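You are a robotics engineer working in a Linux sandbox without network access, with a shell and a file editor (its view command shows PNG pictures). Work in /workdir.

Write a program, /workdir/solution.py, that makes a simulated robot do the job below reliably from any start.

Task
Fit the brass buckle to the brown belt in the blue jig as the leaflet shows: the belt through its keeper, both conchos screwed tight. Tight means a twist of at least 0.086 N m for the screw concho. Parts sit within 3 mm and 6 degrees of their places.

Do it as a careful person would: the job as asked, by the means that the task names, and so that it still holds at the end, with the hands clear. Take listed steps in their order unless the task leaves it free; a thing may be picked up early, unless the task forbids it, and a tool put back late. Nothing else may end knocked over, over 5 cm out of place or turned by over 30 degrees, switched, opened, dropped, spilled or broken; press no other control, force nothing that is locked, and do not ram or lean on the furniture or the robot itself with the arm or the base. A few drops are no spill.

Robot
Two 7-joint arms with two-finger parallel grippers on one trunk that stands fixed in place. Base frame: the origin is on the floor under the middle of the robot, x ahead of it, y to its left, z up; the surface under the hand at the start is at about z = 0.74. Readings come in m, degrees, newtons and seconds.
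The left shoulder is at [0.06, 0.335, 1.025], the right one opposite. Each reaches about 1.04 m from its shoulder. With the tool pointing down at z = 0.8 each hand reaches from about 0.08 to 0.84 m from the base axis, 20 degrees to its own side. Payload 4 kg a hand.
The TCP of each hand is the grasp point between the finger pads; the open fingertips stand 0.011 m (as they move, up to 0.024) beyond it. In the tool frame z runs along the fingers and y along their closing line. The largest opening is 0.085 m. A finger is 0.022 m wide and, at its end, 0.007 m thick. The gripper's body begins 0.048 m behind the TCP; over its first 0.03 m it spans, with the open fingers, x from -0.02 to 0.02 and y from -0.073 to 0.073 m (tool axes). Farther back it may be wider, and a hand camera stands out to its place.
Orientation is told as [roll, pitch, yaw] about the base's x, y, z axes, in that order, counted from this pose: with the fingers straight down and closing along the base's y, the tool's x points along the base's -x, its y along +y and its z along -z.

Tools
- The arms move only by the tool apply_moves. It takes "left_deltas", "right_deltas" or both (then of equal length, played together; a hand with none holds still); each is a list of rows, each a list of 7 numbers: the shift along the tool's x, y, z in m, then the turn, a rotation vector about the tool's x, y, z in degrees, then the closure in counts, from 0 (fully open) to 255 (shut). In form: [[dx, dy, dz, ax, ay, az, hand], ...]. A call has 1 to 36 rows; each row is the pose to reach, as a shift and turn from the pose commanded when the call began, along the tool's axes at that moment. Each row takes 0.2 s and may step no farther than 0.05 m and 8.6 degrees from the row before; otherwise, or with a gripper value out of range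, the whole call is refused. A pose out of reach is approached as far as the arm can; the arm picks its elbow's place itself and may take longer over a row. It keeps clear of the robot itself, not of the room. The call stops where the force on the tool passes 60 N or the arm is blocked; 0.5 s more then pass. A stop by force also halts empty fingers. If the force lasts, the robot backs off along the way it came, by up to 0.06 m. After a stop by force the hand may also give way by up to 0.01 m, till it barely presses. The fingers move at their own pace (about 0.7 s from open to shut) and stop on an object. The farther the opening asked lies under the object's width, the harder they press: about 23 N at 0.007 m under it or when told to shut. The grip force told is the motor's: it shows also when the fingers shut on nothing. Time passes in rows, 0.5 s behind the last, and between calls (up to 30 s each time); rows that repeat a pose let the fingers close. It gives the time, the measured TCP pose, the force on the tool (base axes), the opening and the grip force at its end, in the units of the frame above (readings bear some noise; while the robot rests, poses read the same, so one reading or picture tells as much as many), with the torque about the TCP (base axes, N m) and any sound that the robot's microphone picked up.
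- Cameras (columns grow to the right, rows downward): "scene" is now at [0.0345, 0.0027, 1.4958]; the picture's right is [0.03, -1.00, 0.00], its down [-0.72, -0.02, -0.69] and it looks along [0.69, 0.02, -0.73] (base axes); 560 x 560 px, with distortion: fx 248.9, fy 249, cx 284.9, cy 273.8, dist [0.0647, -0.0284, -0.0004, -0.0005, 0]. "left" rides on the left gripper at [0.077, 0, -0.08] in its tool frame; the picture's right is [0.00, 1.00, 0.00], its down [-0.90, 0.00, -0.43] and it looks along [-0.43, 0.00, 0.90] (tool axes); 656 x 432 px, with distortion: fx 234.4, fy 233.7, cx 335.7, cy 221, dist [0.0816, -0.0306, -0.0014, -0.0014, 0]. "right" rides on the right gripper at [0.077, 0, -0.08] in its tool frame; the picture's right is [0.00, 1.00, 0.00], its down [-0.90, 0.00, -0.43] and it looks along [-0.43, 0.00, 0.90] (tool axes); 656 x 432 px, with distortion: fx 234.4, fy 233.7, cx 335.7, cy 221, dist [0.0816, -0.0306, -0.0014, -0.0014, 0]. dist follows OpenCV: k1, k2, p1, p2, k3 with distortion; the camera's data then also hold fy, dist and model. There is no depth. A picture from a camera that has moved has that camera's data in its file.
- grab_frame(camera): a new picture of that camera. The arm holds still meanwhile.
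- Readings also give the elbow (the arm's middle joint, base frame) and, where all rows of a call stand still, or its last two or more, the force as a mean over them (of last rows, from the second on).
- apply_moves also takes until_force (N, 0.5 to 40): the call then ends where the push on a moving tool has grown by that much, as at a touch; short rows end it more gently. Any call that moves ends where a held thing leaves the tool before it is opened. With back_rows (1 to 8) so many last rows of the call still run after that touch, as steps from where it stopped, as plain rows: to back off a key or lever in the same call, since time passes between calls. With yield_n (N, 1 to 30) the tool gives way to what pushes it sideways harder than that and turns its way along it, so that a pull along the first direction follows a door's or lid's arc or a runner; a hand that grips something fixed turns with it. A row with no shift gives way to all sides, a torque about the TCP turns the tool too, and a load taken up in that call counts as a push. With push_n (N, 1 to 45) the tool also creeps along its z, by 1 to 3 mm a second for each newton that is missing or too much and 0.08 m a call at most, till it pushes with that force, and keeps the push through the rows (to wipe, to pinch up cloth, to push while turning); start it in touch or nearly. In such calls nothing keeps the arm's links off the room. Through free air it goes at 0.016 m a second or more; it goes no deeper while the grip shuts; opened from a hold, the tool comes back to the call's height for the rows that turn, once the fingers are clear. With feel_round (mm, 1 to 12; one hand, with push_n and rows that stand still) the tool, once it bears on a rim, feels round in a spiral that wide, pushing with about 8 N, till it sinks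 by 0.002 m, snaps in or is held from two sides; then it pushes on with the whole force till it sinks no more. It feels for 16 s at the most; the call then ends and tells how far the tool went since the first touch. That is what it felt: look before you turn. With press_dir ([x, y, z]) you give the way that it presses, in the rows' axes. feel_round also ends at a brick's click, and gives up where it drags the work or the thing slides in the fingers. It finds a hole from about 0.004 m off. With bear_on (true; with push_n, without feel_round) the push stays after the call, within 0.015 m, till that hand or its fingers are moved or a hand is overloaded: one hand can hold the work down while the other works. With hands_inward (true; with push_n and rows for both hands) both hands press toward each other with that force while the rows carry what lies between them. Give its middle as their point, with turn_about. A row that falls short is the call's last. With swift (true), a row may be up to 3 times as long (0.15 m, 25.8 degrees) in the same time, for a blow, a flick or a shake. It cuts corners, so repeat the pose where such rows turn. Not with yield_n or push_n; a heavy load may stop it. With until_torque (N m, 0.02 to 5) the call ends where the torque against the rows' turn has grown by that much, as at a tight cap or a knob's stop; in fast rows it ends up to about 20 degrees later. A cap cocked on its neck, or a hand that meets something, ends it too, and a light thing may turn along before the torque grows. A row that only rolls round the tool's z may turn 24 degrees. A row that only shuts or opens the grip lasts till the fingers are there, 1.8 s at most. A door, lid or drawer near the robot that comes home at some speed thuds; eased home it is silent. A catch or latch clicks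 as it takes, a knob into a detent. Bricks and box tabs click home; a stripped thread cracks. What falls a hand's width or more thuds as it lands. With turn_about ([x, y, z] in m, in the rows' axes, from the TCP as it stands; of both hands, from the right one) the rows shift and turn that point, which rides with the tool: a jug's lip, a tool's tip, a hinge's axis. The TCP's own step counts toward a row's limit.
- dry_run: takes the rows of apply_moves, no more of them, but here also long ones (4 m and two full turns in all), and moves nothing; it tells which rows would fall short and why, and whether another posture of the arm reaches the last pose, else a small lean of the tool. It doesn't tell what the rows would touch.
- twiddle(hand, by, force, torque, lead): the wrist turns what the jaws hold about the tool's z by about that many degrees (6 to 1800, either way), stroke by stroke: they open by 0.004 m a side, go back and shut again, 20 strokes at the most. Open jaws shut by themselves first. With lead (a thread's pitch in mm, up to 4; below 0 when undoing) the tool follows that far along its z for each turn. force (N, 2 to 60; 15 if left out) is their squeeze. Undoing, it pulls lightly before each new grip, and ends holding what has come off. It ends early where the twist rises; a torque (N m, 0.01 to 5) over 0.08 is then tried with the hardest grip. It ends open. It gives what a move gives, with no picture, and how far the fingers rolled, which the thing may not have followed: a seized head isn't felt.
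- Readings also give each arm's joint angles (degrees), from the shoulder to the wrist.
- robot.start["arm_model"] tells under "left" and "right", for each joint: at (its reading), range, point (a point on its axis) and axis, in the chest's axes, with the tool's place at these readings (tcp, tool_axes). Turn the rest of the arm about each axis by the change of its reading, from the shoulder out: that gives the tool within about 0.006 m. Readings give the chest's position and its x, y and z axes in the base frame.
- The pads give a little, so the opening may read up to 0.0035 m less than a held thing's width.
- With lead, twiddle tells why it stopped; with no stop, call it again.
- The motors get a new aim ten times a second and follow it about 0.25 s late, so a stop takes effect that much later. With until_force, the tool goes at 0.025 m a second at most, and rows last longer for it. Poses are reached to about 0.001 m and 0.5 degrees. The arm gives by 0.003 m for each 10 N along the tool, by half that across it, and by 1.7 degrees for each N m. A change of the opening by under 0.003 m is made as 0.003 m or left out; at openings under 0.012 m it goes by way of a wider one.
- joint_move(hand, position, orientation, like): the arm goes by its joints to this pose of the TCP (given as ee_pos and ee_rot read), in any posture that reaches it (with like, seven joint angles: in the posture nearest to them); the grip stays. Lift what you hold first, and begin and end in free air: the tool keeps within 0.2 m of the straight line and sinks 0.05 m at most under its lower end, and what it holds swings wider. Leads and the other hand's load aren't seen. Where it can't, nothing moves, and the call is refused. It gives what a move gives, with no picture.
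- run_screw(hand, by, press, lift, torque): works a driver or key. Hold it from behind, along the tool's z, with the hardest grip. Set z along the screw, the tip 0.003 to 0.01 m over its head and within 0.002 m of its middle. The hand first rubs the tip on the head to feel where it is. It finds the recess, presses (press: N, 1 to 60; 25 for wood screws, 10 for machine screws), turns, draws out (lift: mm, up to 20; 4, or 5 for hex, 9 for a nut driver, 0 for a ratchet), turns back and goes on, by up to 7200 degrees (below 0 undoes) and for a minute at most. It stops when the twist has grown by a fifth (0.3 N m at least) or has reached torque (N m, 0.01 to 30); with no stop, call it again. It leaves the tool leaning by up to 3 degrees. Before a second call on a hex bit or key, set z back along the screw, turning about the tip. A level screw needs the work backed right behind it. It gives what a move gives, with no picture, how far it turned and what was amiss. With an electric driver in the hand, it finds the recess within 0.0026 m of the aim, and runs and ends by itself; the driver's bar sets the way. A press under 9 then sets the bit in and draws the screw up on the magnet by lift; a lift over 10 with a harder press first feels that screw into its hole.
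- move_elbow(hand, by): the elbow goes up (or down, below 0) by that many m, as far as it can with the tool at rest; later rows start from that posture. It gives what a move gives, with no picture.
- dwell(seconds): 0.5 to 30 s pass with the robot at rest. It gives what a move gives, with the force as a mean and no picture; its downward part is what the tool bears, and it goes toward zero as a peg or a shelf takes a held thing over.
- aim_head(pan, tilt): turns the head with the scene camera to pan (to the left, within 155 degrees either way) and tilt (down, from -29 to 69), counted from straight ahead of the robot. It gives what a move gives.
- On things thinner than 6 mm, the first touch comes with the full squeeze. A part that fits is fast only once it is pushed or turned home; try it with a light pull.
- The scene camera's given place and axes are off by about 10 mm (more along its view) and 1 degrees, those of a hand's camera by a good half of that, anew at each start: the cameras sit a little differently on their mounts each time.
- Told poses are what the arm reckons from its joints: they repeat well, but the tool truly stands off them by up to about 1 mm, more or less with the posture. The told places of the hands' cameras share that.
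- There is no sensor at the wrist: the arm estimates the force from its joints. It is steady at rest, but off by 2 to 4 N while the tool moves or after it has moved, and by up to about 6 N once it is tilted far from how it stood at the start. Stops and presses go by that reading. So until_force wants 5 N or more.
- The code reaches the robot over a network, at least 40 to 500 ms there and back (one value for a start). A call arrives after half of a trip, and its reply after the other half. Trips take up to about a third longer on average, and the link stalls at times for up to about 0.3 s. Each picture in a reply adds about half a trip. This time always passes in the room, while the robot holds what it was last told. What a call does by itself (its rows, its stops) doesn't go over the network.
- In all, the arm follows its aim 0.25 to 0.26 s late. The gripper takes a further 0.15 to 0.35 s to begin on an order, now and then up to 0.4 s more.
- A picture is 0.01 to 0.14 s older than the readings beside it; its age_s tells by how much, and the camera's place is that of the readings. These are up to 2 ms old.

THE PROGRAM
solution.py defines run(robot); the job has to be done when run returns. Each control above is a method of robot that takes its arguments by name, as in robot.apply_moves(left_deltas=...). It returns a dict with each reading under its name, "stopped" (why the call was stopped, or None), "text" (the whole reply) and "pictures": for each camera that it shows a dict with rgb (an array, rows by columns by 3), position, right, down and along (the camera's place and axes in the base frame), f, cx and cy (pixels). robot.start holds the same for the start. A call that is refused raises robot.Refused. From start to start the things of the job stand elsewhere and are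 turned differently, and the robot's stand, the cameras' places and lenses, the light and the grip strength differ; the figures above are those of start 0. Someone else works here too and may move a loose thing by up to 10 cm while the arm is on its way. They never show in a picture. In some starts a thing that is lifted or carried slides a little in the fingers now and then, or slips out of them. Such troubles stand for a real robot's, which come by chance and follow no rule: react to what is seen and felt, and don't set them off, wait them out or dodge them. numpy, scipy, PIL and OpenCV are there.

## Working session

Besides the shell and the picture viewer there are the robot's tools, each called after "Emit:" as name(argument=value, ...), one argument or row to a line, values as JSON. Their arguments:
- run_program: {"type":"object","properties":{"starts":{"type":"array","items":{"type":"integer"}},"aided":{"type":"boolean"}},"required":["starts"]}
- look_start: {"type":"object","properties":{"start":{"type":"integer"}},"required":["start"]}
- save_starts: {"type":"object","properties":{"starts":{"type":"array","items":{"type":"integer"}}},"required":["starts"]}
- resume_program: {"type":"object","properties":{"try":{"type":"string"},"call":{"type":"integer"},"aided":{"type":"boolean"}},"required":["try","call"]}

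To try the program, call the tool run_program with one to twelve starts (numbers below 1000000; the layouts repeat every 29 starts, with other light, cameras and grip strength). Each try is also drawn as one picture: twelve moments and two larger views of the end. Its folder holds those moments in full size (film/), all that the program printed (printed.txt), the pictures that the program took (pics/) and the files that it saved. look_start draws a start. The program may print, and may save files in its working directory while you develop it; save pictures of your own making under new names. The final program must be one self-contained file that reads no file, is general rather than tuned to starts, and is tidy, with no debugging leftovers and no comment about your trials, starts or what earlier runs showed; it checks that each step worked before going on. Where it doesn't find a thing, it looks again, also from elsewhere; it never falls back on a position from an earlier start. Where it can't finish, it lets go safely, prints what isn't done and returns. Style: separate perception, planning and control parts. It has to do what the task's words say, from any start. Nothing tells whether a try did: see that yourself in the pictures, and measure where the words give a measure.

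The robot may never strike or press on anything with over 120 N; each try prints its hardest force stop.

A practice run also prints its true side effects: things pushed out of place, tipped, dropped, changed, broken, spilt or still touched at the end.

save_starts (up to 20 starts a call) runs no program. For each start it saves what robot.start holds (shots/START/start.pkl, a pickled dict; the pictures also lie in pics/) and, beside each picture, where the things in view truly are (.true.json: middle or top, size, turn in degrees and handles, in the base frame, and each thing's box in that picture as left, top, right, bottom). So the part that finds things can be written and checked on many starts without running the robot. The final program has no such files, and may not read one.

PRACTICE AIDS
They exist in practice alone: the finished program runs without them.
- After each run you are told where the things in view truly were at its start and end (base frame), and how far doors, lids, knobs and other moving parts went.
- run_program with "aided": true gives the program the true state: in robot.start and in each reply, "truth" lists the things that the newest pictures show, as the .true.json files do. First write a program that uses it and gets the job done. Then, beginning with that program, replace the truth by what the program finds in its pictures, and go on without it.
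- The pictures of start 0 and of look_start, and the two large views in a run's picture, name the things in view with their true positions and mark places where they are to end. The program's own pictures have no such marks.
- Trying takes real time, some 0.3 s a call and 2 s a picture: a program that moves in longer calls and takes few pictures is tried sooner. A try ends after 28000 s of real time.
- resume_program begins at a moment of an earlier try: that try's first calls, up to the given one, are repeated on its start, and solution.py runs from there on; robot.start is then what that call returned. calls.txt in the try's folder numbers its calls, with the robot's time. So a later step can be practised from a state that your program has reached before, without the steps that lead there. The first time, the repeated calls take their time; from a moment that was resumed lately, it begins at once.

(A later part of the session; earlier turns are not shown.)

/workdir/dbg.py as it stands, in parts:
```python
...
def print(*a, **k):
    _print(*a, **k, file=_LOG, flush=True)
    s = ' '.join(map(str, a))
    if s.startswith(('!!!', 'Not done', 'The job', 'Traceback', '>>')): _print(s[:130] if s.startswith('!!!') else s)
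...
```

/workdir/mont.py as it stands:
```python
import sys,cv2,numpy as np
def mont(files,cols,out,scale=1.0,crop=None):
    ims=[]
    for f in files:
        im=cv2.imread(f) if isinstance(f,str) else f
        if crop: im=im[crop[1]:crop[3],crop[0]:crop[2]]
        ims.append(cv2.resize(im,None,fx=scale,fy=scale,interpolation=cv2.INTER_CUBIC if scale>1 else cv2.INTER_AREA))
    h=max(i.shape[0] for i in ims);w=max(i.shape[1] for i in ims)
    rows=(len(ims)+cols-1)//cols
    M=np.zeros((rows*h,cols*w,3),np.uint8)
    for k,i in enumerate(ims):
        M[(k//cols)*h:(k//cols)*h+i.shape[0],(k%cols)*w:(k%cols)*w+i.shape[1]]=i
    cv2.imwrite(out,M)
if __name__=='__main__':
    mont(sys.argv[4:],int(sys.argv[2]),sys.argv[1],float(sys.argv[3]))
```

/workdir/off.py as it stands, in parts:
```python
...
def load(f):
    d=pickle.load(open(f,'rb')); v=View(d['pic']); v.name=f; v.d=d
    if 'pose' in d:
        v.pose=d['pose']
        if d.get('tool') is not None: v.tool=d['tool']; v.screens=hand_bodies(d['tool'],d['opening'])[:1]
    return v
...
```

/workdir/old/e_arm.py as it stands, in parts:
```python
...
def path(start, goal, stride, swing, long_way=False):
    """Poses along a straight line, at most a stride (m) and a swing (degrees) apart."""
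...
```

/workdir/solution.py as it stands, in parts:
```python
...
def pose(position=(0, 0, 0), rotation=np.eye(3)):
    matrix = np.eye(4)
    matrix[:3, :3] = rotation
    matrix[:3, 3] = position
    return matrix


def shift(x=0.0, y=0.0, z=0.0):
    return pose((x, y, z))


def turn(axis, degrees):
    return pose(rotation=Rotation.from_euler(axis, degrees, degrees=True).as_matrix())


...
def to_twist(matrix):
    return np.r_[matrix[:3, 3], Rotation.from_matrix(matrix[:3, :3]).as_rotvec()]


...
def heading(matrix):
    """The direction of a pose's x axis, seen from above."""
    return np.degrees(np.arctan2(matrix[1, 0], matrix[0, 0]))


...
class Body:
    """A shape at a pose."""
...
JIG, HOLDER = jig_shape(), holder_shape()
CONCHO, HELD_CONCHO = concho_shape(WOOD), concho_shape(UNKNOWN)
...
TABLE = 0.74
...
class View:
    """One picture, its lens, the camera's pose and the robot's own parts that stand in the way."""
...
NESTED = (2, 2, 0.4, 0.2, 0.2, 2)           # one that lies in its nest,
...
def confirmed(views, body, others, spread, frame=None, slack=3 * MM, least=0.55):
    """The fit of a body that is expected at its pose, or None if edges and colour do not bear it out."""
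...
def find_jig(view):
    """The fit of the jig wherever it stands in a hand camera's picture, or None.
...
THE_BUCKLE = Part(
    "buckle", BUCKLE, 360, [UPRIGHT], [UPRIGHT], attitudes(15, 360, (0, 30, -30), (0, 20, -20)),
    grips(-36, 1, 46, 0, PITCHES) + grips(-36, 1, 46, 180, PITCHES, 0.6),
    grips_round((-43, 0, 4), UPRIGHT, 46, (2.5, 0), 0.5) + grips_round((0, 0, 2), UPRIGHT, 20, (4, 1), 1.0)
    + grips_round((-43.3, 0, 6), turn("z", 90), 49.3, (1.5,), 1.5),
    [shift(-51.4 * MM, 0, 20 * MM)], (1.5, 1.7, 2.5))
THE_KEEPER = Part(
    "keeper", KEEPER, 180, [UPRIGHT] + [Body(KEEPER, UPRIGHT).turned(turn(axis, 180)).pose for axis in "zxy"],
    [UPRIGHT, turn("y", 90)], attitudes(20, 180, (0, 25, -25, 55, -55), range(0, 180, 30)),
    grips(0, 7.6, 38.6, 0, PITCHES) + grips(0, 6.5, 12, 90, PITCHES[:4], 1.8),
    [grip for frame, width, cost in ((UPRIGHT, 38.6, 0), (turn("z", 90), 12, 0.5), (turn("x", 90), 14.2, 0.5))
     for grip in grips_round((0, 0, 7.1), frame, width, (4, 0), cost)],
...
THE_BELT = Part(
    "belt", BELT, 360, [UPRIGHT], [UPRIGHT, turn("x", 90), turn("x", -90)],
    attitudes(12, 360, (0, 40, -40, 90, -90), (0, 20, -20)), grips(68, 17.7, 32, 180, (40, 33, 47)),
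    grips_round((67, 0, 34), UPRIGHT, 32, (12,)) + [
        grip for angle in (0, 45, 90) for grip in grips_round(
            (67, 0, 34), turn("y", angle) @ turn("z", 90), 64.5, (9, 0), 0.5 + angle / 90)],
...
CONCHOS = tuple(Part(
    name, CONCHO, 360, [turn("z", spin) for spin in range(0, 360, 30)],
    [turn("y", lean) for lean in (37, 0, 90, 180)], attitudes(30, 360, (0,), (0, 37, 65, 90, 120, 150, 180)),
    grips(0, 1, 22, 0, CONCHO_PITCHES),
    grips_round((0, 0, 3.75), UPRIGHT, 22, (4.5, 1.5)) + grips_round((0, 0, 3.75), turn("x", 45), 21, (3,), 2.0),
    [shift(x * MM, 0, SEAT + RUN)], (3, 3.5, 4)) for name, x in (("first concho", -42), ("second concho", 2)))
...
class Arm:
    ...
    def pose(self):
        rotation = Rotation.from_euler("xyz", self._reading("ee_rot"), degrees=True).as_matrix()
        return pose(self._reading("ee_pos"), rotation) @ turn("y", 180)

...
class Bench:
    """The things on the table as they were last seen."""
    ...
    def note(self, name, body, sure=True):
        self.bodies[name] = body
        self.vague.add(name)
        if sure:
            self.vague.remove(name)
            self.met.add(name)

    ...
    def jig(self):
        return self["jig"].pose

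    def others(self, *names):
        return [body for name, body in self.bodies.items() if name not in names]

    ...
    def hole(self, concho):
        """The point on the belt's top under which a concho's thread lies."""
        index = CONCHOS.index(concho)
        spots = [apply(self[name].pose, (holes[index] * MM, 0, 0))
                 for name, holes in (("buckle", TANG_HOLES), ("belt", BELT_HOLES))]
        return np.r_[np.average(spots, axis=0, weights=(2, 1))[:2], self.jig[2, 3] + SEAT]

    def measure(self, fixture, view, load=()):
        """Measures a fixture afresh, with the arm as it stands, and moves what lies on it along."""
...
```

View /workdir/last.png

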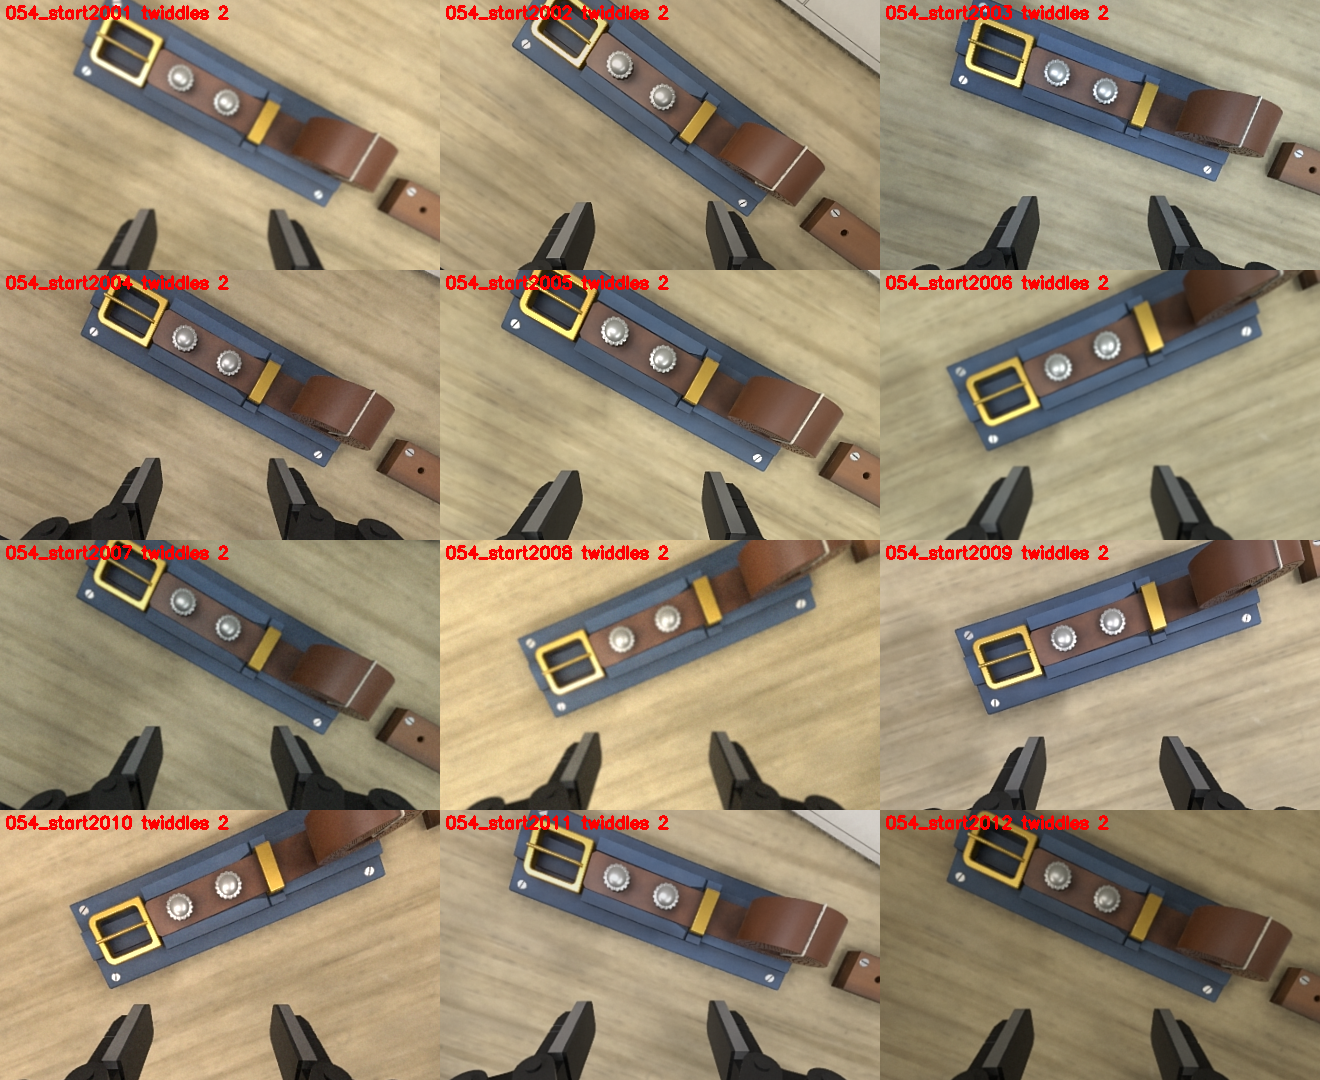

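```bash
cd /workdir && sed -n 330,900p solution.py
```

```text
        return pixels, inside & (pixels >= margin).all(-1) & (pixels <= size - margin).all(-1)

    def local_rays(self, pixels):
        bent = (np.asarray(pixels, float) - self.centre) / self.focal
        flat = bent.copy()
        for _ in range(10):
            flat = np.clip(flat + bent - self._bend(flat), -2.0, 2.0)
        return unit(np.concatenate([flat, np.ones_like(flat[..., :1])], -1))

    def rays(self, pixels):
        return self.local_rays(pixels) @ self.pose[:3, :3].T

    def cast(self, bodies, pixels):
        return cast(bodies, self.pose[:3, 3], self.rays(pixels))

    def at_height(self, pixels, height):
        rays, origin = self.rays(pixels), self.pose[:3, 3]
        return origin + rays * (height - origin[2]) / np.minimum(rays[..., 2:], -1e-3)

    def sample(self, pixels, image=None):
        """Values at a two-dimensional array of pixels."""
        pixels = pixels.astype(np.float32)
        return cv2.remap(self.rgb if image is None else image, pixels[..., 0], pixels[..., 1],
                         cv2.INTER_LINEAR, borderMode=cv2.BORDER_REPLICATE)

    def covered(self, bodies, material=None):
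        """The pixels that these bodies take up, or those of their parts of one material, with a little to spare."""
        rows, columns = self.rgb.shape[:2]
        pixels = grid(np.arange(1, columns, 3), np.arange(1, rows, 3))
        _, _, stuff, owner = self.cast(bodies, pixels.reshape(-1, 2))
        hit = (owner >= 0 if material is None else stuff == material).reshape(pixels.shape[:2])
        mask = cv2.resize(hit.astype(np.uint8), (columns, rows), interpolation=cv2.INTER_NEAREST)
        return cv2.dilate(mask, np.ones((5, 5), np.uint8)) > 0

    @cached_property
    def tints(self):
        """How much redder, yellower and brighter each pixel is than the table's wood (as logarithms)."""
        logs = np.log(cv2.GaussianBlur(self.rgb, (0, 0), 0.7) + 8)
        tints = np.dstack([logs[..., 0] - logs[..., 1], logs[..., 1] - logs[..., 2], logs[..., 1]])
        spots = grid(np.arange(0.42, 0.85, 0.008), np.arange(-0.45, 0.55, 0.008)).reshape(-1, 2)
        pixels, inside = self.project(np.c_[spots, np.full(len(spots), TABLE)])
        return (tints - wood_tint(tints[tuple(pixels[inside].astype(int).T[::-1])])).astype(np.float32)

    def share(self, stuff):
        """How much each pixel looks like a material, from 0 to 1."""
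        red, yellow, bright = np.moveaxis(self.tints, 2, 0)
        tests = {BRASS: lambda: [(yellow - 1.2 * red, 0.08, 0.24), (yellow, -0.04, 0.08)],
                 LEATHER: lambda: [(red - 0.6 * yellow, 0.06, 0.15), (red, 0.0, 0.07)],
                 BLUE: lambda: [(-yellow, 0.25, 0.35), (-red, 0.08, 0.17)],
                 STEEL: lambda: [(-yellow, 0.04, 0.12), (bright, -0.6, -0.35), (-np.abs(red + 0.06), -0.14, -0.08)],
                 WOOD: lambda: [(-np.abs(yellow), -0.17, -0.1), (-np.abs(red), -0.11, -0.06)]}[stuff]()
        return np.min([np.clip((value - low) / (high - low), 0, 1) for value, low, high in tests], axis=0)

    def evidence(self, stuff, known=(), hidden=()):
        """The share of a material, left undecided on known bodies of it, on hidden ones and on the robot."""
        undecided = self.covered(known, stuff) | self.covered([*self.screens, *hidden])
        return np.where(undecided, 0.5, self.share(stuff)).astype(np.float32)


@dataclass
class Edges:
    """Edge points of a shape, each with the plane through the camera in which it was seen.

    outward is 1 or -1 for the side of that plane that lies off the shape, and 0 for an inner edge."""
    index: np.ndarray
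    planes: np.ndarray
    outward: np.ndarray
    weights: np.ndarray
    expected: int

    def errors(self, local_points):
        """How far, in pixels, these points in the camera's frame lie off their planes."""
        return (self.planes * unit(local_points)).sum(1)


COLOURS = np.array([(150, 138, 105), (45, 66, 100), (140, 108, 36), (80, 50, 42),
                    (170, 172, 175), (32, 33, 34), (128, 128, 128)], float)


def clear_edges(view, body, others, margin=2.2):
    """The edge points of a body that are in plain sight and have no second edge within a margin of pixels.

    Gives their indices, pixels, directions across the edge, outward sides and the materials on both sides."""
    shape, origin = body.shape, view.pose[:3, 3]
    points = body.points
    facing = np.einsum("nfk,nk->nf", shape.faces, (origin - points) @ body.pose[:3, :3]) > 0
    sharp = (shape.faces[:, 0] * shape.faces[:, 1]).sum(1) < 0.8
    pixels, inside = view.project(points, margin=6)
    index = np.flatnonzero(inside & facing.any(1) & (sharp | ~facing.all(1)))
    bodies = [body, *others]
    distance = np.linalg.norm(points[index] - origin, axis=1)
    index = index[cast(bodies, origin, unit(points[index] - origin))[0] > distance - 0.3 * MM]
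    pixels = pixels[index]
    along = view.project(points[index] + 0.1 * MM * shape.tangents[index] @ body.pose[:3, :3].T)[0] - pixels
    across = unit(along)[:, ::-1] * (1, -1)
    probes = pixels + np.array([-margin, -0.3, 0.3, margin])[:, None, None] * across
    depth, normals, stuff, owner = view.cast(bodies, probes.reshape(-1, 2))
    own = ((owner == 0) & (stuff != WOOD)).astype(int).reshape(4, -1)
    depth, normals, stuff = np.minimum(depth, 9).reshape(4, -1), normals.reshape(4, -1, 3), stuff.reshape(4, -1)

    def alike(a, b, step):
        smooth = (np.linalg.norm(normals[a] - normals[b], axis=1) < 0.55) & (np.abs(depth[a] - depth[b]) < step)
        return (stuff[a] == stuff[b]) & (smooth | (stuff[a] == WOOD) | (own[a] + own[b] == 2) & (not shape.creases))

    good = alike(0, 1, 5 * MM) & alike(2, 3, 5 * MM) & ~alike(1, 2, 2.5 * MM) & (stuff != UNKNOWN).all(0)
    good &= own[1] + own[2] > 0
    return index[good], pixels[good], across[good], (own[1] - own[2])[good], stuff[1:3, good].T


def find_edges(view, body, others, reach, creases=True, margin=2.2):
    """Looks for each of a body's edge points within a reach of pixels."""
    edges = clear_edges(view, body, others, margin)
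    if not creases:
        edges = [array[edges[-1][:, 0] != edges[-1][:, 1]] for array in edges]
    index, pixels, across, outward, stuff = edges
    if not len(index):
        return Edges(index, np.zeros((0, 3)), outward, np.zeros(0), 0)
    mixed = stuff[:, 0] != stuff[:, 1]
    step = 0.25
    offsets = np.arange(-reach - 3, reach + 3 + step, step)
    along = across[:, ::-1] * (1, -1)
    line = pixels[:, None] + offsets[None, :, None] * across[:, None]
    profile = np.mean([view.sample(line + side * along[:, None]) for side in (-1, 0, 1)], axis=0)
    slope = ndimage.gaussian_filter1d(profile, 0.6 / step, axis=1, order=1, mode="nearest") / step
    size = np.linalg.norm(slope, axis=2)

    # Between two materials the change of colour has to go the expected way.
    logs = np.log(profile + 12)
    change = ndimage.gaussian_filter1d(logs, 1.0 / step, axis=1, order=1, mode="nearest") / step
    wanted = np.log(COLOURS[stuff[:, 1]] + 12) - np.log(COLOURS[stuff[:, 0]] + 12)
    shade = np.where((stuff == DARK).any(1), 0.0, 0.85)[:, None]
    wanted = unit(wanted - shade * wanted.mean(1, keepdims=True))
    change = change - shade[:, None] * change.mean(2, keepdims=True)
    score = np.where(mixed[:, None], np.einsum("nsk,nk->ns", change, wanted) / 0.02, size / 3.0)

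    peak = (size[:, 1:-1] >= size[:, :-2]) & (size[:, 1:-1] > size[:, 2:]) & (np.abs(offsets[1:-1]) <= reach)
    ranking = np.where(peak, score[:, 1:-1] * np.exp(-0.5 * (offsets[1:-1] / reach) ** 2), 0.0)
    best, rows = ranking.argmax(1) + 1, np.arange(len(index))
    before, top, after = (size[rows, best + side] for side in (-1, 0, 1))
    offset = offsets[best] + step * 0.5 * (before - after) / np.minimum(before - 2 * top + after, -1e-6)
    found = (ranking.max(1) > 0) & (score[rows, best] > 1.0)
    spot = pixels + np.where(found, offset, 0.0)[:, None] * across
    planes = unit(np.cross(view.local_rays(spot - 0.5 * along), view.local_rays(spot + 0.5 * along)))
    planes /= (planes * view.local_rays(spot + across)).sum(1, keepdims=True)
    weights = np.clip(top / 12.0, 0.2, 1.0) * np.where(mixed, 1.0, 0.6)
    return Edges(index[found], planes[found], outward[found], weights[found], len(index))


# ============================================================== perception: finding things

score_of = itemgetter(0)


def paint(body, camera, pixels, size):
    """A picture of a body from its corners' pixels: 1 for its own colour, 2 where steel mirrors the table."""
    canvas, shape, origin = np.zeros(size, np.uint8), body.shape, apply(inverse(body.pose), camera)
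    ends = np.cumsum([len(prism.corners) for prism in shape.prisms])
    outlines = np.split(np.round(pixels * 16).astype(np.int32), ends[:-1])
    for index in np.argsort(-np.linalg.norm([prism.middle - origin for prism in shape.prisms], axis=1)):
        prism, outline = shape.prisms[index], outlines[index]
        if shape.stuff != STEEL:
            cv2.fillConvexPoly(canvas, cv2.convexHull(outline), 1, shift=4)
            continue
        ray, count = unit(prism.middle - origin), len(outline) // 2
        slopes = prism.normals @ ray
        colours = 1 + ((ray - 2 * slopes[:, None] * prism.normals) @ body.pose[2, :3] < 0)
        cv2.fillConvexPoly(canvas, cv2.convexHull(outline), int(colours[-1]), shift=4)
        for face in np.flatnonzero((slopes < 0) & (colours != colours[-1]) & (prism.stuff != STEEL)):
            ahead = (face + 1) % count
            cv2.fillConvexPoly(canvas, outline[[face, ahead, ahead + count, face + count]], int(colours[face]), shift=4)
    return canvas


def stencil(view, body, zoom):
    """A body's outline as a kernel that scores 1 where just that outline is filled, and its corner's pixel."""
    pixels, inside = view.project(body.corners, margin=-150)
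    if not inside.all():
        return None, None
    camera = view.pose[:3, 3]
    rim = int(np.ceil(zoom * max(2.5, 4 * MM * view.focal[0] / np.linalg.norm(body.middle - camera))))
    corner = pixels.min(0) - (rim + 1) / zoom
    pixels = (pixels - corner) * zoom
    canvas = paint(body, camera, pixels, np.ceil(pixels.max(0)).astype(int)[::-1] + rim + 2)
    filled, empty = canvas == 1, canvas == 0
    ring = empty & (cv2.distanceTransform(np.uint8(empty), cv2.DIST_L2, 3) <= rim)
    return (filled / max(filled.sum(), 1) - ring / ring.sum()).astype(np.float32), corner


def slide(view, evidence, body, leeway):
    """Moves a body level, by up to a leeway, to where its outline covers the evidence best: score and pose."""
    middle = body.middle
    scale = view.focal[0] / np.linalg.norm(middle - view.pose[:3, 3])
    zoom = 55 / (body.shape.radius * scale)
    kernel, corner = stencil(view, body, zoom)
    if kernel is None:
        return -1.0, body.pose
    spare = int(np.ceil(leeway * scale * zoom))
    window = np.c_[np.eye(2) / zoom, corner - spare / zoom]
    patch = cv2.warpAffine(evidence, window, tuple(np.add(kernel.shape[::-1], 2 * spare).tolist()),
                           flags=cv2.INTER_LINEAR | cv2.WARP_INVERSE_MAP, borderValue=0.5)
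    _, score, _, spot = cv2.minMaxLoc(cv2.matchTemplate(patch, kernel, cv2.TM_CCORR))
    pixel = view.project(middle, margin=-150)[0] + (np.array(spot) - spare) / zoom
    return score, pose(view.at_height(pixel, middle[2]) - middle) @ body.pose


def blobs(view, evidence, shape, height, area):
    """The patches of evidence that may be a shape lying at a height: their places, lengths and misfits in size."""
    count, _, stats, centres = cv2.connectedComponentsWithStats((evidence > 0.6).astype(np.uint8))
    for index in range(1, count):
        spot = view.at_height(centres[index], height)
        pixel = np.linalg.norm(spot - view.pose[:3, 3]) / view.focal[0]
        extent, filled = stats[index, 2:4].max() * pixel, stats[index, 4] * pixel ** 2
        if area(spot) and 0.45 * shape.radius < extent < 0.6 and stats[index, 4] >= 5:
            excess = np.log([shape.radius ** 2 / filled, (extent / (2.4 * shape.radius)) ** 2])
            yield spot, extent, np.maximum(excess, 0).sum()


def search(view, evidence, shape, period, area):
    """Where a shape may lie flat on the table, best first, as (score, pose).

    period is the turn after which it looks the same, and area is a test on places."""
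    found = []
    for spot, extent, _ in blobs(view, evidence, shape, TABLE + shape.middle[2], area):
        start = Body(shape, pose(spot - shape.middle))
        leeway = min(max(0.5 * shape.radius, 0.5 * extent), 0.1)
        best = max((slide(view, evidence, start.turned(turn("z", angle)), leeway) for angle in range(0, period, 12)),
                   key=score_of)
        for step in (4.0, 1.3) if best[0] > 0.25 else ():
            best = max((slide(view, evidence, Body(shape, best[1]).turned(turn("z", side * step)), 0.15 * shape.radius)
                        for side in range(-2, 3)), key=score_of)
        found.append(best)
    return sorted(found, key=score_of, reverse=True)


def place(views, evidences, body, leeway):
    """Slides a body onto the evidence in several views and puts it where the lines of sight meet: score and pose."""
    scores, poses = zip(*(slide(view, evidence, body, leeway) for view, evidence in zip(views, evidences)))
    scores, origins = np.maximum(scores, 0.01), np.array([view.pose[:3, 3] for view in views])
    rays = unit(np.array([apply(where, body.shape.middle) for where in poses]) - origins)
    across, weights = np.eye(3) - rays[:, :, None] * rays[:, None], scores ** 2
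    for _ in range(3):
        pull = across * weights[:, None, None] + 1e-6 * np.eye(3)
        point = np.linalg.solve(pull.sum(0), np.einsum("nij,nj->i", pull, origins))
        misses = np.linalg.norm(np.einsum("nij,nj->ni", across, point - origins), axis=1)
        agreement = 1 / (1 + (misses / (3 * MM + 0.05 * body.shape.radius)) ** 2)
        weights = (scores * agreement) ** 2
    return np.mean(scores * agreement), pose(point - body.middle) @ body.pose


class Likeness:
    """Scores a pose of a shape near a spot by how well it explains the colours in several views."""

    def __init__(self, views, evidences, shape, spot, known):
        self.shape, self.windows = shape, []
        for view, evidence in zip(views, evidences):
            distance = np.linalg.norm(spot - view.pose[:3, 3])
            zoom = 36 * distance / view.focal[0] / shape.radius
            corner = view.project(spot, margin=-150)[0] - 100 / zoom
            pixels = corner + grid(np.arange(200), np.arange(200)) / zoom
            depth, _, behind, _ = (array.reshape(200, 200, -1)[..., 0]
                                   for array in view.cast([*view.screens, *known], pixels.reshape(-1, 2)))
            in_sight = (pixels >= 0).all(2) & (pixels < view.rgb.shape[1::-1]).all(2)
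            in_sight &= depth > distance - shape.radius - 10 * MM
            colours, sure = view.sample(pixels, view.tints)[..., :2], view.sample(pixels, evidence) > 0.9
< truncated lines 265-292 >
..., chance = [(self(where), where) for where in poses], np.random.default_rng(0)
        for keep, steps, size in ((30, 30, 1.0), (14, 60, 0.6), (6, 100, 0.3), (4, 100, 0.12)):
            trials = sorted(trials, key=score_of, reverse=True)[:keep]
            for index, _ in product(range(len(trials)), range(steps)):
                twist = size * scales * chance.normal(size=6) * (chance.random(6) < 0.5)
                middle = apply(trials[index][1], self.shape.middle)
                where = pose(middle) @ from_twist(twist) @ pose(-middle) @ trials[index][1]
                trials[index] = max(trials[index], (self(where), where), key=score_of)
        return sorted(trials, key=score_of, reverse=True)


@dataclass
class Fit:
    """A pose drawn onto a picture's edges."""
    pose: np.ndarray
    covariance: np.ndarray
    match: float            # the share of the expected edges that were found on it
    filled: float = 0.0     # the share of its outline that has the expected colour


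def fit(views, body, others, spread, frame=None, slack=3 * MM):
    """Draws a body onto its edges in some pictures.

    spread tells how far it may be off, as shifts (mm) and turns (degrees) in a frame, by default the base's
    axes at the body's middle; slack is how far from the outline the edges are first looked for."""
    frame = pose(body.middle) if frame is None else frame
    # The last unknown is by how many pixels blur and glare make the outline swell.
    prior = np.r_[np.array(spread[:3]) * MM, np.radians(spread[3:]), 0.3] ** -2.0
    widest = max(slack * views[0].focal[0] / np.linalg.norm(body.middle - views[0].pose[:3, 3]), 2.0)
    state, local = np.zeros(7), inverse(frame) @ body.pose
    for reach in np.r_[widest, np.geomspace(widest, 1.5, 3 + int(widest / 2)), 1.5]:
        moved = frame @ from_twist(state[:6])
        weight, pull, matched, expected = np.diag(prior), prior * state, 0, 0
        for view in views:
            edges = find_edges(view, Body(body.shape, moved @ local), [*view.screens, *others], reach, reach <= 3)
            to_camera = inverse(view.pose) @ moved
            points = apply(local, body.shape.points[edges.index])
            seen = apply(to_camera, points)
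            errors = edges.errors(seen) + state[6] * edges.outward
            slopes = edges.planes / np.linalg.norm(seen, axis=1, keepdims=True) @ to_camera[:3, :3]
            slopes = np.c_[slopes, np.cross(points, slopes), edges.outward]
            # Neighbouring edge points err alike, so a picture counts as a few dozen readings at most.
            trust = edges.weights / (1 + (errors / (0.3 * reach)) ** 2) / 0.3 ** 2 / max(1.0, len(errors) / 40)
            weight, pull = weight + slopes.T @ (slopes * trust[:, None]), pull + slopes.T @ (trust * errors)
            matched, expected = matched + (np.abs(errors) < 0.9).sum(), expected + edges.expected
        state = state - np.linalg.solve(weight, pull)
    return Fit(frame @ from_twist(state[:6]) @ local, np.linalg.inv(weight)[:6, :6], matched / max(expected, 15))


def filling(views, body, others):
    """The share of a body's visible outline that has its material's colour; 0 if hardly any is in sight."""
    shares = []
    for view in views:
        pixels, inside = view.project(body.points)
        if inside.sum() >= 10:
            pixels = grid(*np.linspace(pixels[inside].min(0), pixels[inside].max(0), 70).T)
            _, _, stuff, owner = view.cast([body, *view.screens, *others], pixels.reshape(-1, 2))
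            own = (owner == 0) & (stuff == body.shape.stuff)
            shares.extend(view.sample(pixels, view.share(body.shape.stuff)).ravel()[own])
    return float(np.mean(shares)) if len(shares) > 30 else 0.0


def solve_mount(sightings):
    """How a camera really sits on its mount and where the jig stands, from the jig as seen in several views.

    sightings are (view, fit in the jig's frame); also gives the worst one's error, in standard deviations."""
    wobble = np.diag(np.r_[[0.45 * MM] * 3, np.radians([0.1] * 3)] ** 2)
    items = [(view.told, inverse(view.pose) @ seen.pose,
              np.linalg.inv(np.linalg.cholesky(seen.covariance + wobble))) for view, seen in sightings]
    spread = np.r_[[8 * MM] * 3, np.radians([1.0] * 3), 20 * MM, 20 * MM, 0.7 * MM, np.radians(6)]
    jig = sightings[0][1].pose
    level = shift(*jig[:2, 3], TABLE) @ turn("z", heading(jig))

    def poses(values):
        values = values * spread
        return from_twist(values[:6]), level @ from_twist(np.r_[values[6:9], 0, 0, values[9]])

    def errors(values):
        mount, place = poses(values)
        return np.concatenate([values] + [whiten @ to_twist(inverse(place) @ told @ mount @ seen)
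                                          for told, seen, whiten in items])

    result = least_squares(errors, np.zeros(10))
    return (*poses(result.x), np.linalg.norm(result.fun[10:].reshape(-1, 6), axis=1).max())


def agreeing(sightings):
    """The best sighting of the jig, and those of the others that bear it out."""
    kept = []
    for sighting in sorted(sightings, key=lambda pair: -pair[1].match):
        if solve_mount([*kept, sighting])[2] < 5:
            kept.append(sighting)
    return kept


# ============================================================== perception: telling what is where

FLAT = (4, 4, 0.7, 0.2, 0.2, 6)             # spreads for fit: a thing that lies level at a known height,
LOOSE = (4, 4, 3, 4, 4, 6)                  # one that may rest on something,
NESTED = (2, 2, 0.4, 0.2, 0.2, 2)           # one that lies in its nest,
NUDGED = (2, 2, 0.2, 0.1, 0.1, 0.1)         # a round one that stands upright,
PINCHED = (1, 0.3, 0.5, 0.3, 0.8, 0.5)      # one between the pads (tool axes),
SLID = (4, 0.3, 3, 0.3, 5, 0.7)             # the same once it has slid there,
STEADY = (1.5, 1.5, 1.2, 0.25, 0.25, 0.3)   # a fixture that has been measured before,
UNMEASURED = (8, 8, 12, 1.2, 1.2, 3)        # and the jig through a camera whose mount is not known yet

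match_of = attrgetter("match")


def on_table(spot):
    return 0.35 < spot[0] < 0.95 and abs(spot[1]) < 0.75


def near(middle, radius):
    """A test for the places on the table that lie within a radius."""
    return lambda spot: on_table(spot) and np.linalg.norm(spot[:2] - middle[:2]) < radius


def confirmed(views, body, others, spread, frame=None, slack=3 * MM, least=0.55):
    """The fit of a body that is expected at its pose, or None if edges and colour do not bear it out."""
    found = fit(views, body, others, spread, frame, slack)
    if found.match < 0.75:
        found = max(found, fit(views, Body(body.shape, found.pose), others, spread, frame, slack), key=match_of)
    found.filled = filling(views, Body(body.shape, found.pose), others)
    return found if found.match >= least and found.filled > 0.4 else None


def best_fit(fits):
    return max(filter(None, fits), key=match_of, default=None)


def end_for_end(body):
    return body, body.turned(turn("z", 180))


def find_jig(view):
    """The fit of the jig wherever it stands in a hand camera's picture, or None.

    Taken end for end or at a wrong depth it still matches fairly well, so only a close match ends the search."""
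    found = search(view, view.evidence(BLUE), JIG, 180, on_table)
    if not found or found[0][0] < 0.45:
        return None
    body, best = Body(JIG, found[0][1]), None
    for depth, way in product((0, 8, -8, 16, -16), end_for_end(body)):
        guess = pose(depth * MM * unit(body.middle - view.pose[:3, 3])) @ way.pose
        best = best_fit([best, confirmed([view], Body(JIG, guess), [], UNMEASURED, guess, 8 * MM, least=0.75)])
        if best and best.match > 0.85:
            break
    return best


def find_flat(view, shape, period, area, known, least=0.7):
    """The fit of a thing that lies flat on the table in a hand camera's picture, or None."""
    found = search(view, view.evidence(shape.stuff, known), shape, period, area)
    return best_fit(confirmed([view], body, known, FLAT, least=least)
                    for score, guess in found[:3] if score > 0.4
                    for body in end_for_end(Body(shape, guess))[:period // 180])


def tumbles(views, shape, spot, attitudes, known):
    """A scorer for a shape near a spot, and the poses at which it fits the views best in each of some attitudes."""
    evidences = [view.evidence(shape.stuff, known) for view in views]
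    start, leeway = Body(shape, pose(spot - shape.middle)), 12 * MM + 0.5 * shape.radius
    poses = [place(views, evidences, start.turned(attitude), leeway)[1] for attitude in attitudes]
    return Likeness(views, evidences, shape, spot, known), poses


def find_tumbled(views, expected, spot, attitudes, known):
    """The pose of a thing that lies near a spot, as expected or any other way, or None."""
    likeness, poses = tumbles(views, expected.shape, spot, attitudes, known)
    bodies = [expected] + [Body(expected.shape, where) for _, where in likeness.climb(poses)]
    fits = filter(None, (confirmed(views, body, known, LOOSE, least=0.45) for body in bodies))
    found = max(fits, key=lambda trial: likeness(trial.pose) * trial.filled, default=None)
    return found.pose if found else None


def upside_down(concho):
    return concho @ shift(z=7.5 * MM) @ turn("x", 180)


def shows_wrong_face(views, concho):
    """Whether the face that the views show, chased or plain, is not the one that this pose turns upward."""
    face = concho if tilt(concho) < 90 else upside_down(concho)
    ring = apply(face, np.vstack([np.c_[circle(radius), np.full(24, 7.5)] for radius in (5.5, 7, 8.5)]) * MM)
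    mottles = [np.ptp(np.percentile(view.sample(view.project(ring)[0][None], view.tints)[..., 2], (15, 85)))
               for view in views if unit(view.pose[:3, 3] - face[:3, 3]) @ face[:3, 2] > 0.6]
    return bool(mottles) and face[2, 2] > 0.5 and (np.median(mottles) < 0.16) == (tilt(concho) < 90)


def lying(shape, rest, spot, angle):
    """A shape on the table in an attitude and a direction, with its middle over a spot."""
    body = Body(shape, turn("z", angle) @ rest)
    return Body(shape, shift(*spot[:2] - body.middle[:2], TABLE - body.corners[:, 2].min()) @ body.pose)


def find_concho(views, expected, spot, attitudes, rests, known):
    """The pose of a concho that lies near a spot, spun so that its y axis is level, or None.

    The expected pose and those in which it rests on the bare table come before others that fit a little better."""
    likeness, poses = tumbles(views, CONCHO, spot, attitudes, known)
    score, seen = likeness.climb(poses)[0]
    body = Body(CONCHO, seen)
    outlined = np.median([slide(view, view.evidence(STEEL, known), body, 2 * MM)[0] for view in views])
    if score < 1.5 or outlined < 0.33 or body.corners[:, 2].min() > TABLE + 50 * MM:
        return None
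    likely = [likeness.climb([lying(CONCHO, rest, body.middle, angle).pose for angle in range(0, 360, 60)],
                             freedom=(1, 1, 0, 0, 0, 1))[0] for rest in rests]
    if np.linalg.norm(expected.middle - body.middle) < 4.5 * MM:
        likely.append(likeness.climb([expected.pose], freedom=(1, 1, 1, 0, 0, 0))[0])
    trials = [(score, seen), likeness.climb([upside_down(seen)])[0], *((1.11 * gain, where) for gain, where in likely)]
    _, seen = max(trials, key=lambda trial: trial[0] * (0.8 if shows_wrong_face(views, trial[1]) else 1.0))
    return pose(seen[:3, 3]) @ turn("z", np.degrees(np.arctan2(seen[1, 2], seen[0, 2]))) @ turn("y", tilt(seen))


def find_again(view, body, others, exact):
    """The pose of a thing that should still lie as it was found, or None; exact rules out that it leans otherwise."""
    is_concho = body.shape is CONCHO
    found = confirmed([view], body, others, NUDGED if is_concho else FLAT, least=0.5)
    if found and not (is_concho and tilt(body.pose) > 1):
        return shift(z=body.pose[2, 3] - found.pose[2, 3]) @ found.pose
    if not is_concho:
        if exact:
            return None
        found = best_fit(confirmed([view], body, others, LOOSE, slack=slack * MM, least=0.6) for slack in (4, 10))
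        if found:
            return found.pose
    score, where = slide(view, view.evidence(body.shape.stuff, others), body, 12 * MM)
    return where if score > (0.25 if is_concho else 0.55) else None


def find_held(view, shape, tool, in_hand, others):
    """The pose of a thing between the fingers, also if it has slid, sunk or swung there, or None.

    A small thing's swing does not show in its outline, so only its slide is looked for."""
    def trial(guess, spread, slack, doubt):
        found = fit([view], Body(HELD_CONCHO if shape is CONCHO else shape, guess), others, spread, pads, slack)
        return found.match * (offset(pads, found.pose @ inverse(guess) @ pads)[0] < 12 * MM) - doubt, found

    pads, expected = tool @ shift(z=15 * MM), tool @ in_hand
    trials = [trial(expected, PINCHED, 3 * MM, 0.0)]
    if shape.radius > 30 * MM:
        trials.append(trial(expected, SLID, 6 * MM, 0.05))
        guesses = [pads @ turn("y", swing) @ inverse(pads) @ expected for swing in (7, -7, 15, -15)]
        guesses += [shift(z=-sunk * MM) @ expected for sunk in (8, 16, 24) if shape is BELT]
        spread, slack = SLID, 6 * MM
    else:
        guesses = [pose(slid * MM * tool[:3, 0]) @ expected for slid in (2.5, -2.5, 5, -5, 8, -8)]
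        spread, slack = PINCHED, 2 * MM
    if trials[0][0] < 0.7:
        trials += [trial(guess, spread, slack, 0.15) for guess in guesses]
    _, best = max(trials, key=score_of)
    return best.pose if best.match > 0.4 else None


class Clutter:
    """Where a picture shows neither bare table nor a known body."""
    CORNER, STEP = np.array([0.25, -0.8]), 4 * MM

    def __init__(self, view, known):
        spots = self.CORNER + self.STEP * grid(np.arange(200), np.arange(400))
        pixels, inside = view.project(np.dstack([spots, np.full(spots.shape[:2], TABLE)]))
        taken = ndimage.binary_opening(~inside | (view.sample(pixels, view.share(WOOD)) < 0.5), np.ones((2, 2)))
        explained = view.sample(pixels, view.covered(known).astype(np.float32)) > 0.5
        taken &= ~ndimage.binary_dilation(explained, iterations=5)
        self.distances = ndimage.distance_transform_edt(~taken) * self.STEP

    def room(self, points):
        """The least distance, seen from above, between these points and any clutter."""
        cells = (points[:, :2] - self.CORNER) / self.STEP
        return ndimage.map_coordinates(self.distances, cells.T[::-1], order=0, mode="nearest").min(initial=1.0)

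    def covers(self, spot):
        return self.room(spot[None]) < self.STEP


# ============================================================== planning: reach and paths

SIDES = {"left": 1, "right": -1}
UPPER_ARM, FOREARM, HAND = 0.42, 0.3145, 0.3095
REACH = 0.725               # from the shoulder to the wrist, with the elbow still a little bent
```

```bash
cd /workdir && sed -n 900,1010p solution.py; cat off.py | head -60
```

```text
REACH = 0.725               # from the shoulder to the wrist, with the elbow still a little bent
CLEAR_HEIGHT = 105 * MM     # over all that stands on the table
FULL_OPENING = 85 * MM


def shoulder(side):
    return np.array([0.06, 0.33 * SIDES[side], 1.025])


def bearing(side, point):
    """The direction in which a point lies from a shoulder."""
    x, y, _ = point - shoulder(side)
    return np.degrees(np.arctan2(y, x))


def pointing(facing, pitch):
    """The tool with its fingers down and its camera facing a direction, the fingers pitched towards that side."""
    return turn("z", facing) @ turn("y", -pitch) @ turn("x", 180)


def stretch(side, tool):
    return apply(tool, (0, 0, -HAND)) - shoulder(side)


def wrist_angles(side, tool):
    """The wrist's bend and roll with the elbow up; without roll the camera faces away from the shoulder."""
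    span = stretch(side, tool)
    length, along = np.linalg.norm(span), unit(span)
    slope = np.arccos(np.clip((FOREARM ** 2 + length ** 2 - UPPER_ARM ** 2) / (2 * FOREARM * length), -1, 1))
    forearm = (np.cos(slope) * along + np.sin(slope) * unit(along * along[2] - (0, 0, 1))) @ tool[:3, :3]
    return np.degrees([np.arccos(forearm[2]), np.arctan2(forearm[1], forearm[0])])


def swivel(side, tool):
    """How far the camera faces aside from the direction in which the arm reaches out."""
    return wrap(heading(tool) - bearing(side, apply(tool, (0, 0, -HAND))))


def strain(side, tool):
    """Near 0 for an easy pose, more near the arm's limits, inf beyond them."""
    bend, roll = wrist_angles(side, tool)
    spare = np.array([(REACH - 4 * MM - np.linalg.norm(stretch(side, tool))) / 0.03,
                      (112 - bend) / 10, (bend - 12) / 15, (160 - abs(roll)) / 25])
    return np.inf if spare.min() < 0 else np.maximum(1 - spare, 0).sum() + abs(roll) / 400


def within_reach(side, tool):
    """The pose itself, or the nearest at its height that the arm reaches."""
    span = stretch(side, tool)
    share = np.sqrt(REACH ** 2 - span[2] ** 2) / np.linalg.norm(span[:2])
    return shift(*span[:2] * min(share - 1, 0)) @ tool


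def unpitched(side, tool):
    """The pose, pitched back if need be, so that the wrist does not pass straight, where it would flip."""
    while tool[2, 0] > np.sin(np.radians(22)):
        bend, roll = wrist_angles(side, tool)
        if bend > 20 and abs(roll) < abs(swivel(side, tool)) + 60:
            break
        tool = tool @ turn("y", -2)
    return tool


def viewpoint(side, spot, facing, back=45 * MM, aside=0.0, distance=0.135):
    """A pose from which the hand's camera has a spot in full view."""
    return within_reach(side, pose(spot) @ pointing(facing, 20) @ shift(-back, aside, -distance))


def line(start, goal, stride, swing=7.0, about=0.0):
    """Poses to a goal, a stride and a swing apart at most; the tool spins the way that is nearest to about."""
    flip = turn("x", 180)
    first, last = (Rotation.from_matrix((end @ flip)[:3, :3]).as_euler("ZYX", degrees=True) for end in (start, goal))
    change = wrap(last - first - (about, 0, 0)) + (about, 0, 0)
    span = goal[:3, 3] - start[:3, 3]
    count = max(1, int(np.ceil(max(np.linalg.norm(span) / stride, np.linalg.norm(change) / swing))))
    return [pose(start[:3, 3] + share * span,
                 Rotation.from_euler("ZYX", first + share * change, degrees=True).as_matrix()) @ flip
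            for share in np.arange(1, count + 1) / count]


def hand_bodies(tool, opening, load=None):
    """The gripper, its camera, and the load (a body in the tool's frame) if it holds one."""
    bodies = [Body(hand_shape(round(min(opening, FULL_OPENING) / MM)), tool), Body(CAMERA, tool)]
    return bodies + ([Body(load.shape, tool @ load.pose)] if load else [])


def headroom(bodies):
    return min(body.corners[:, 2].min() for body in bodies) - TABLE


def raised(tool, height, opening, load=None):
    """The pose, lifted if need be till the hand and its load are at a height over the table."""
    return shift(z=max(height - headroom(hand_bodies(tool, opening, load)), 0.0)) @ tool


def backed_off(tool, height):
    """The pose moved up by a height, square to the line on which the fingers close."""
    way = np.array([0, 0, 1]) - tool[2, 1] * tool[:3, 1]
    return pose(way * height / way[2]) @ tool


def gap(first, second):
    """A lower bound of the distance between two bodies; below 0 where they overlap."""
    apart = np.linalg.norm(first.middle - second.middle) - first.shape.radius - second.shape.radius
    if apart > 0.02:
        return apart
    gaps = [0.02]
    for solid, other in ((first, second), (second, first)):
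        points = apply(inverse(solid.pose), other.points)
        points = points[(np.abs(points - solid.shape.middle) < np.ptp(solid.shape.corners, axis=0) / 2 + 0.02).all(1)]
        gaps += [(points @ prism.normals.T - prism.offsets).max(1).min(initial=1.0) for prism in solid.shape.prisms]
"offline helpers"
import pickle,glob,sys,time,json
for _f in sorted(glob.glob('/workdir/src/[a-y]_*.py')): exec(compile(open(_f).read(),_f,'exec'))
from mont import mont
np.set_printoptions(suppress=True,linewidth=200)
U=np.array([1e3,1e3,1e3,57.3,57.3,57.3])
def load(f):
    d=pickle.load(open(f,'rb')); v=View(d['pic']); v.name=f; v.d=d
    if 'pose' in d:
        v.pose=d['pose']
        if d.get('tool') is not None: v.tool=d['tool']; v.screens=hand_bodies(d['tool'],d['opening'])[:1]
    return v
def overlay(v,bodies,others=(),scale=3,pad=15,gain=1.4,allp=True):
    im=np.clip(cv2.resize(v.rgb,None,fx=scale,fy=scale,interpolation=cv2.INTER_CUBIC)*gain,0,255).astype(np.uint8)[:,:,::-1].copy()
    P=[]
    for b in bodies:
        idx,px,ac,ow,st=clear_edges(v,b,[o for o in [*bodies,*others,*v.screens] if o is not b],margin=0.35 if allp else 2.2)
        P.append(px)
        for p in px: cv2.circle(im,tuple(np.round(((p+0.5)*scale-0.5)*16).astype(int)),12,(0,0,255),-1,cv2.LINE_AA,4)
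    P=np.vstack(P)
    if len(P)==0 or pad is None: return im
    lo=np.maximum((P.min(0)-pad)*scale,0).astype(int); hi=((P.max(0)+pad)*scale).astype(int)
    return im[lo[1]:hi[1],lo[0]:hi[0]]
CAM_IN_TOOL=pose((0.0768,0,-0.0805),np.c_[[0,1,0],unit(np.array([-0.9022,0,-0.4312])),unit(np.array([-0.4312,0,0.9022]))])
def truth(s):
    T={}
    for c in ['scene','left','right']:
        for t in json.load(open(f'/workdir/shots/{s}/pics/000_{c}.true.json'))['things']: T[t['name']]=t
    return T
JIGS={0:(.705,0),1:(.655,.1),2:(.705,-.1),3:(.705,0),4:(.705,0),5:(.705,.05),6:(.755,.05),7:(.705,.05),8:(.705,.1),9:(.705,.05),10:(.705,-.1),11:(.705,-.05),12:(.705,.05),13:(.705,.1),14:(.655,-.05),15:(.755,.05),16:(.705,.05),17:(.705,0),18:(.755,-.05),19:(.755,0)}
```

```bash
cd /workdir && grep -n "is_home" -A8 solution.py | sed -n 1,30p; grep -n "^THE_\|^CONCHOS\|^PARTS" -A3 solution.py | head -50; cat runs/054_start2003/pics/238_right.json | head -c 700
cat > t_rev.py <<'E'
from off import *
import os
from PIL import Image
def pic(p):
    d=json.load(open(p[:-4]+'.json')); d['rgb']=np.array(Image.open(p).convert('RGB')); return View(d)
for r in sorted(glob.glob('runs/05[234]_start*')):
    ps=sorted([p for p in glob.glob(r+'/pics/*.png') if 'scene' not in p],key=lambda p:int(os.path.basename(p).split('_')[0]))
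    v=pic(ps[-1]); f=find_jig(v)
    if f is None: print(r,'no jig'); continue
    J=f.pose; lvl=shift(*J[:2,3],TABLE)@turn('z',heading(J))
    v.pose=lvl@inverse(J)@v.pose; J=lvl
    b=Bench(); b.note('jig',Body(JIG,J))
    for p in (THE_BUCKLE,THE_KEEPER,THE_BELT): b.note(p.name,Body(p.shape,J@p.track[-1]))
    for c in CONCHOS: b.note(c.name,Body(CONCHO,pose(b.hole(c))))
    b.measure('jig',v)
    out=[]
    for p in (THE_BUCKLE,THE_KEEPER,THE_BELT):
        g=confirmed([v],b[p.name],b.others(p.name),NESTED,least=0.0)
        out.append('none' if g is None else f"{g.match:.2f} {g.filled:.2f} {np.round((to_twist(inverse(b.jig@p.track[-1])@g.pose)*U)[[0,1,5]],1)}")
    print(r[5:],*out,sep=' | ')
E
python3 t_rev.py
```

```text
1099:    def is_home(self, local):
1100-        corners, home = self.shape.prisms[0].corners, self.track[-1]
1101-        if self.shape is CONCHO:
1102-            return tilt(local) < 12 and (np.abs(local[:3, 3] - home[:3, 3]) < np.array(self.play) * MM).all()
1103-        return any((np.abs(apply(local @ twin, corners) - apply(home, corners)) < np.array(self.play) * MM).all()
1104-                   for twin in self.twins)
1105-
1106-    def at_rest(self, seen):
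1107-        """A pose that is close to one in which the part lies on the bare table, made exact; else None."""
--
1548:        return self.knows(part.name) and part.is_home(inverse(self.jig) @ self[part.name].pose)
1549-
1550-    def threaded(self, belt):
1551-        """Whether the belt, at this pose, has its tip in the keeper or beyond."""
1552-        local = inverse(self.jig) @ belt
1553-        x, y, z = apply(local, BELT_TIP) / MM
1554-        return -75 < x < 48 and abs(y) < 6 and 20 < z < 32 and abs(heading(local)) < 12 and tilt(local) < 12
1555-
1556-    def at_rest(self, part, seen):
--
1591:        home = bool(found) and part.is_home(inverse(self.jig) @ found.pose)
1592-        self.note(part.name, Body(part.shape, found.pose) if home else level, sure=home)
1593-        return home
1594-
1595-
1596-# ============================================================== the job: looking and handling
1597-
1598-VANTAGES = ((45 * MM, 0.14), (0.11, 0.0), (45 * MM, -0.14))     # further views of a spot: how far back and aside
1599-
1130:THE_BUCKLE = Part(
1131-    "buckle", BUCKLE, 360, [UPRIGHT], [UPRIGHT], attitudes(15, 360, (0, 30, -30), (0, 20, -20)),
1132-    grips(-36, 1, 46, 0, PITCHES) + grips(-36, 1, 46, 180, PITCHES, 0.6),
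1133-    grips_round((-43, 0, 4), UPRIGHT, 46, (2.5, 0), 0.5) + grips_round((0, 0, 2), UPRIGHT, 20, (4, 1), 1.0)
--
1136:THE_KEEPER = Part(
1137-    "keeper", KEEPER, 180, [UPRIGHT] + [Body(KEEPER, UPRIGHT).turned(turn(axis, 180)).pose for axis in "zxy"],
1138-    [UPRIGHT, turn("y", 90)], attitudes(20, 180, (0, 25, -25, 55, -55), range(0, 180, 30)),
1139-    grips(0, 7.6, 38.6, 0, PITCHES) + grips(0, 6.5, 12, 90, PITCHES[:4], 1.8),
--
1143:THE_BELT = Part(
1144-    "belt", BELT, 360, [UPRIGHT], [UPRIGHT, turn("x", 90), turn("x", -90)],
1145-    attitudes(12, 360, (0, 40, -40, 90, -90), (0, 20, -20)), grips(68, 17.7, 32, 180, (40, 33, 47)),
1146-    grips_round((67, 0, 34), UPRIGHT, 32, (12,)) + [
--
1151:CONCHOS = tuple(Part(
1152-    name, CONCHO, 360, [turn("z", spin) for spin in range(0, 360, 30)],
1153-    [turn("y", lean) for lean in (37, 0, 90, 180)], attitudes(30, 360, (0,), (0, 37, 65, 90, 120, 150, 180)),
1154-    grips(0, 1, 22, 0, CONCHO_PITCHES),
--
1157:PARTS = (THE_BUCKLE, THE_KEEPER, THE_BELT, *CONCHOS)
1158-
1159-
1160-# ============================================================== planning: transfers
{"position": [0.6631, -0.1058, 0.9784], "right": [0.3417, -0.9398, 0.0034], "down": [-0.9354, -0.3398, 0.0978], "along": [-0.0908, -0.0366, -0.9952], "f": 234.4, "cx": 335.7, "cy": 221.0, "fy": 233.7, "dist": [0.0816, -0.0306, -0.0014, -0.0014, 0], "model": "radial", "age_s": 0.081}runs/052_start20 no jig
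runs/052_start21 no jig
runs/052_start22 no jig
runs/053_start1000 no jig
runs/053_start23 no jig
runs/053_start24 no jig
runs/053_start25 no jig
runs/053_start26 no jig
runs/053_start27 no jig
runs/053_start28 no jig
runs/054_start2001 no jig
runs/054_start2002 no jig
runs/054_start2003 no jig
runs/054_start2004 no jig
runs/054_start2005 no jig
runs/054_start2006 no jig
runs/054_start2007 no jig
runs/054_start2008 no jig
runs/054_start2009 no jig
runs/054_start2010 no jig
runs/054_start2011 no jig
runs/054_start2012 no jig
```

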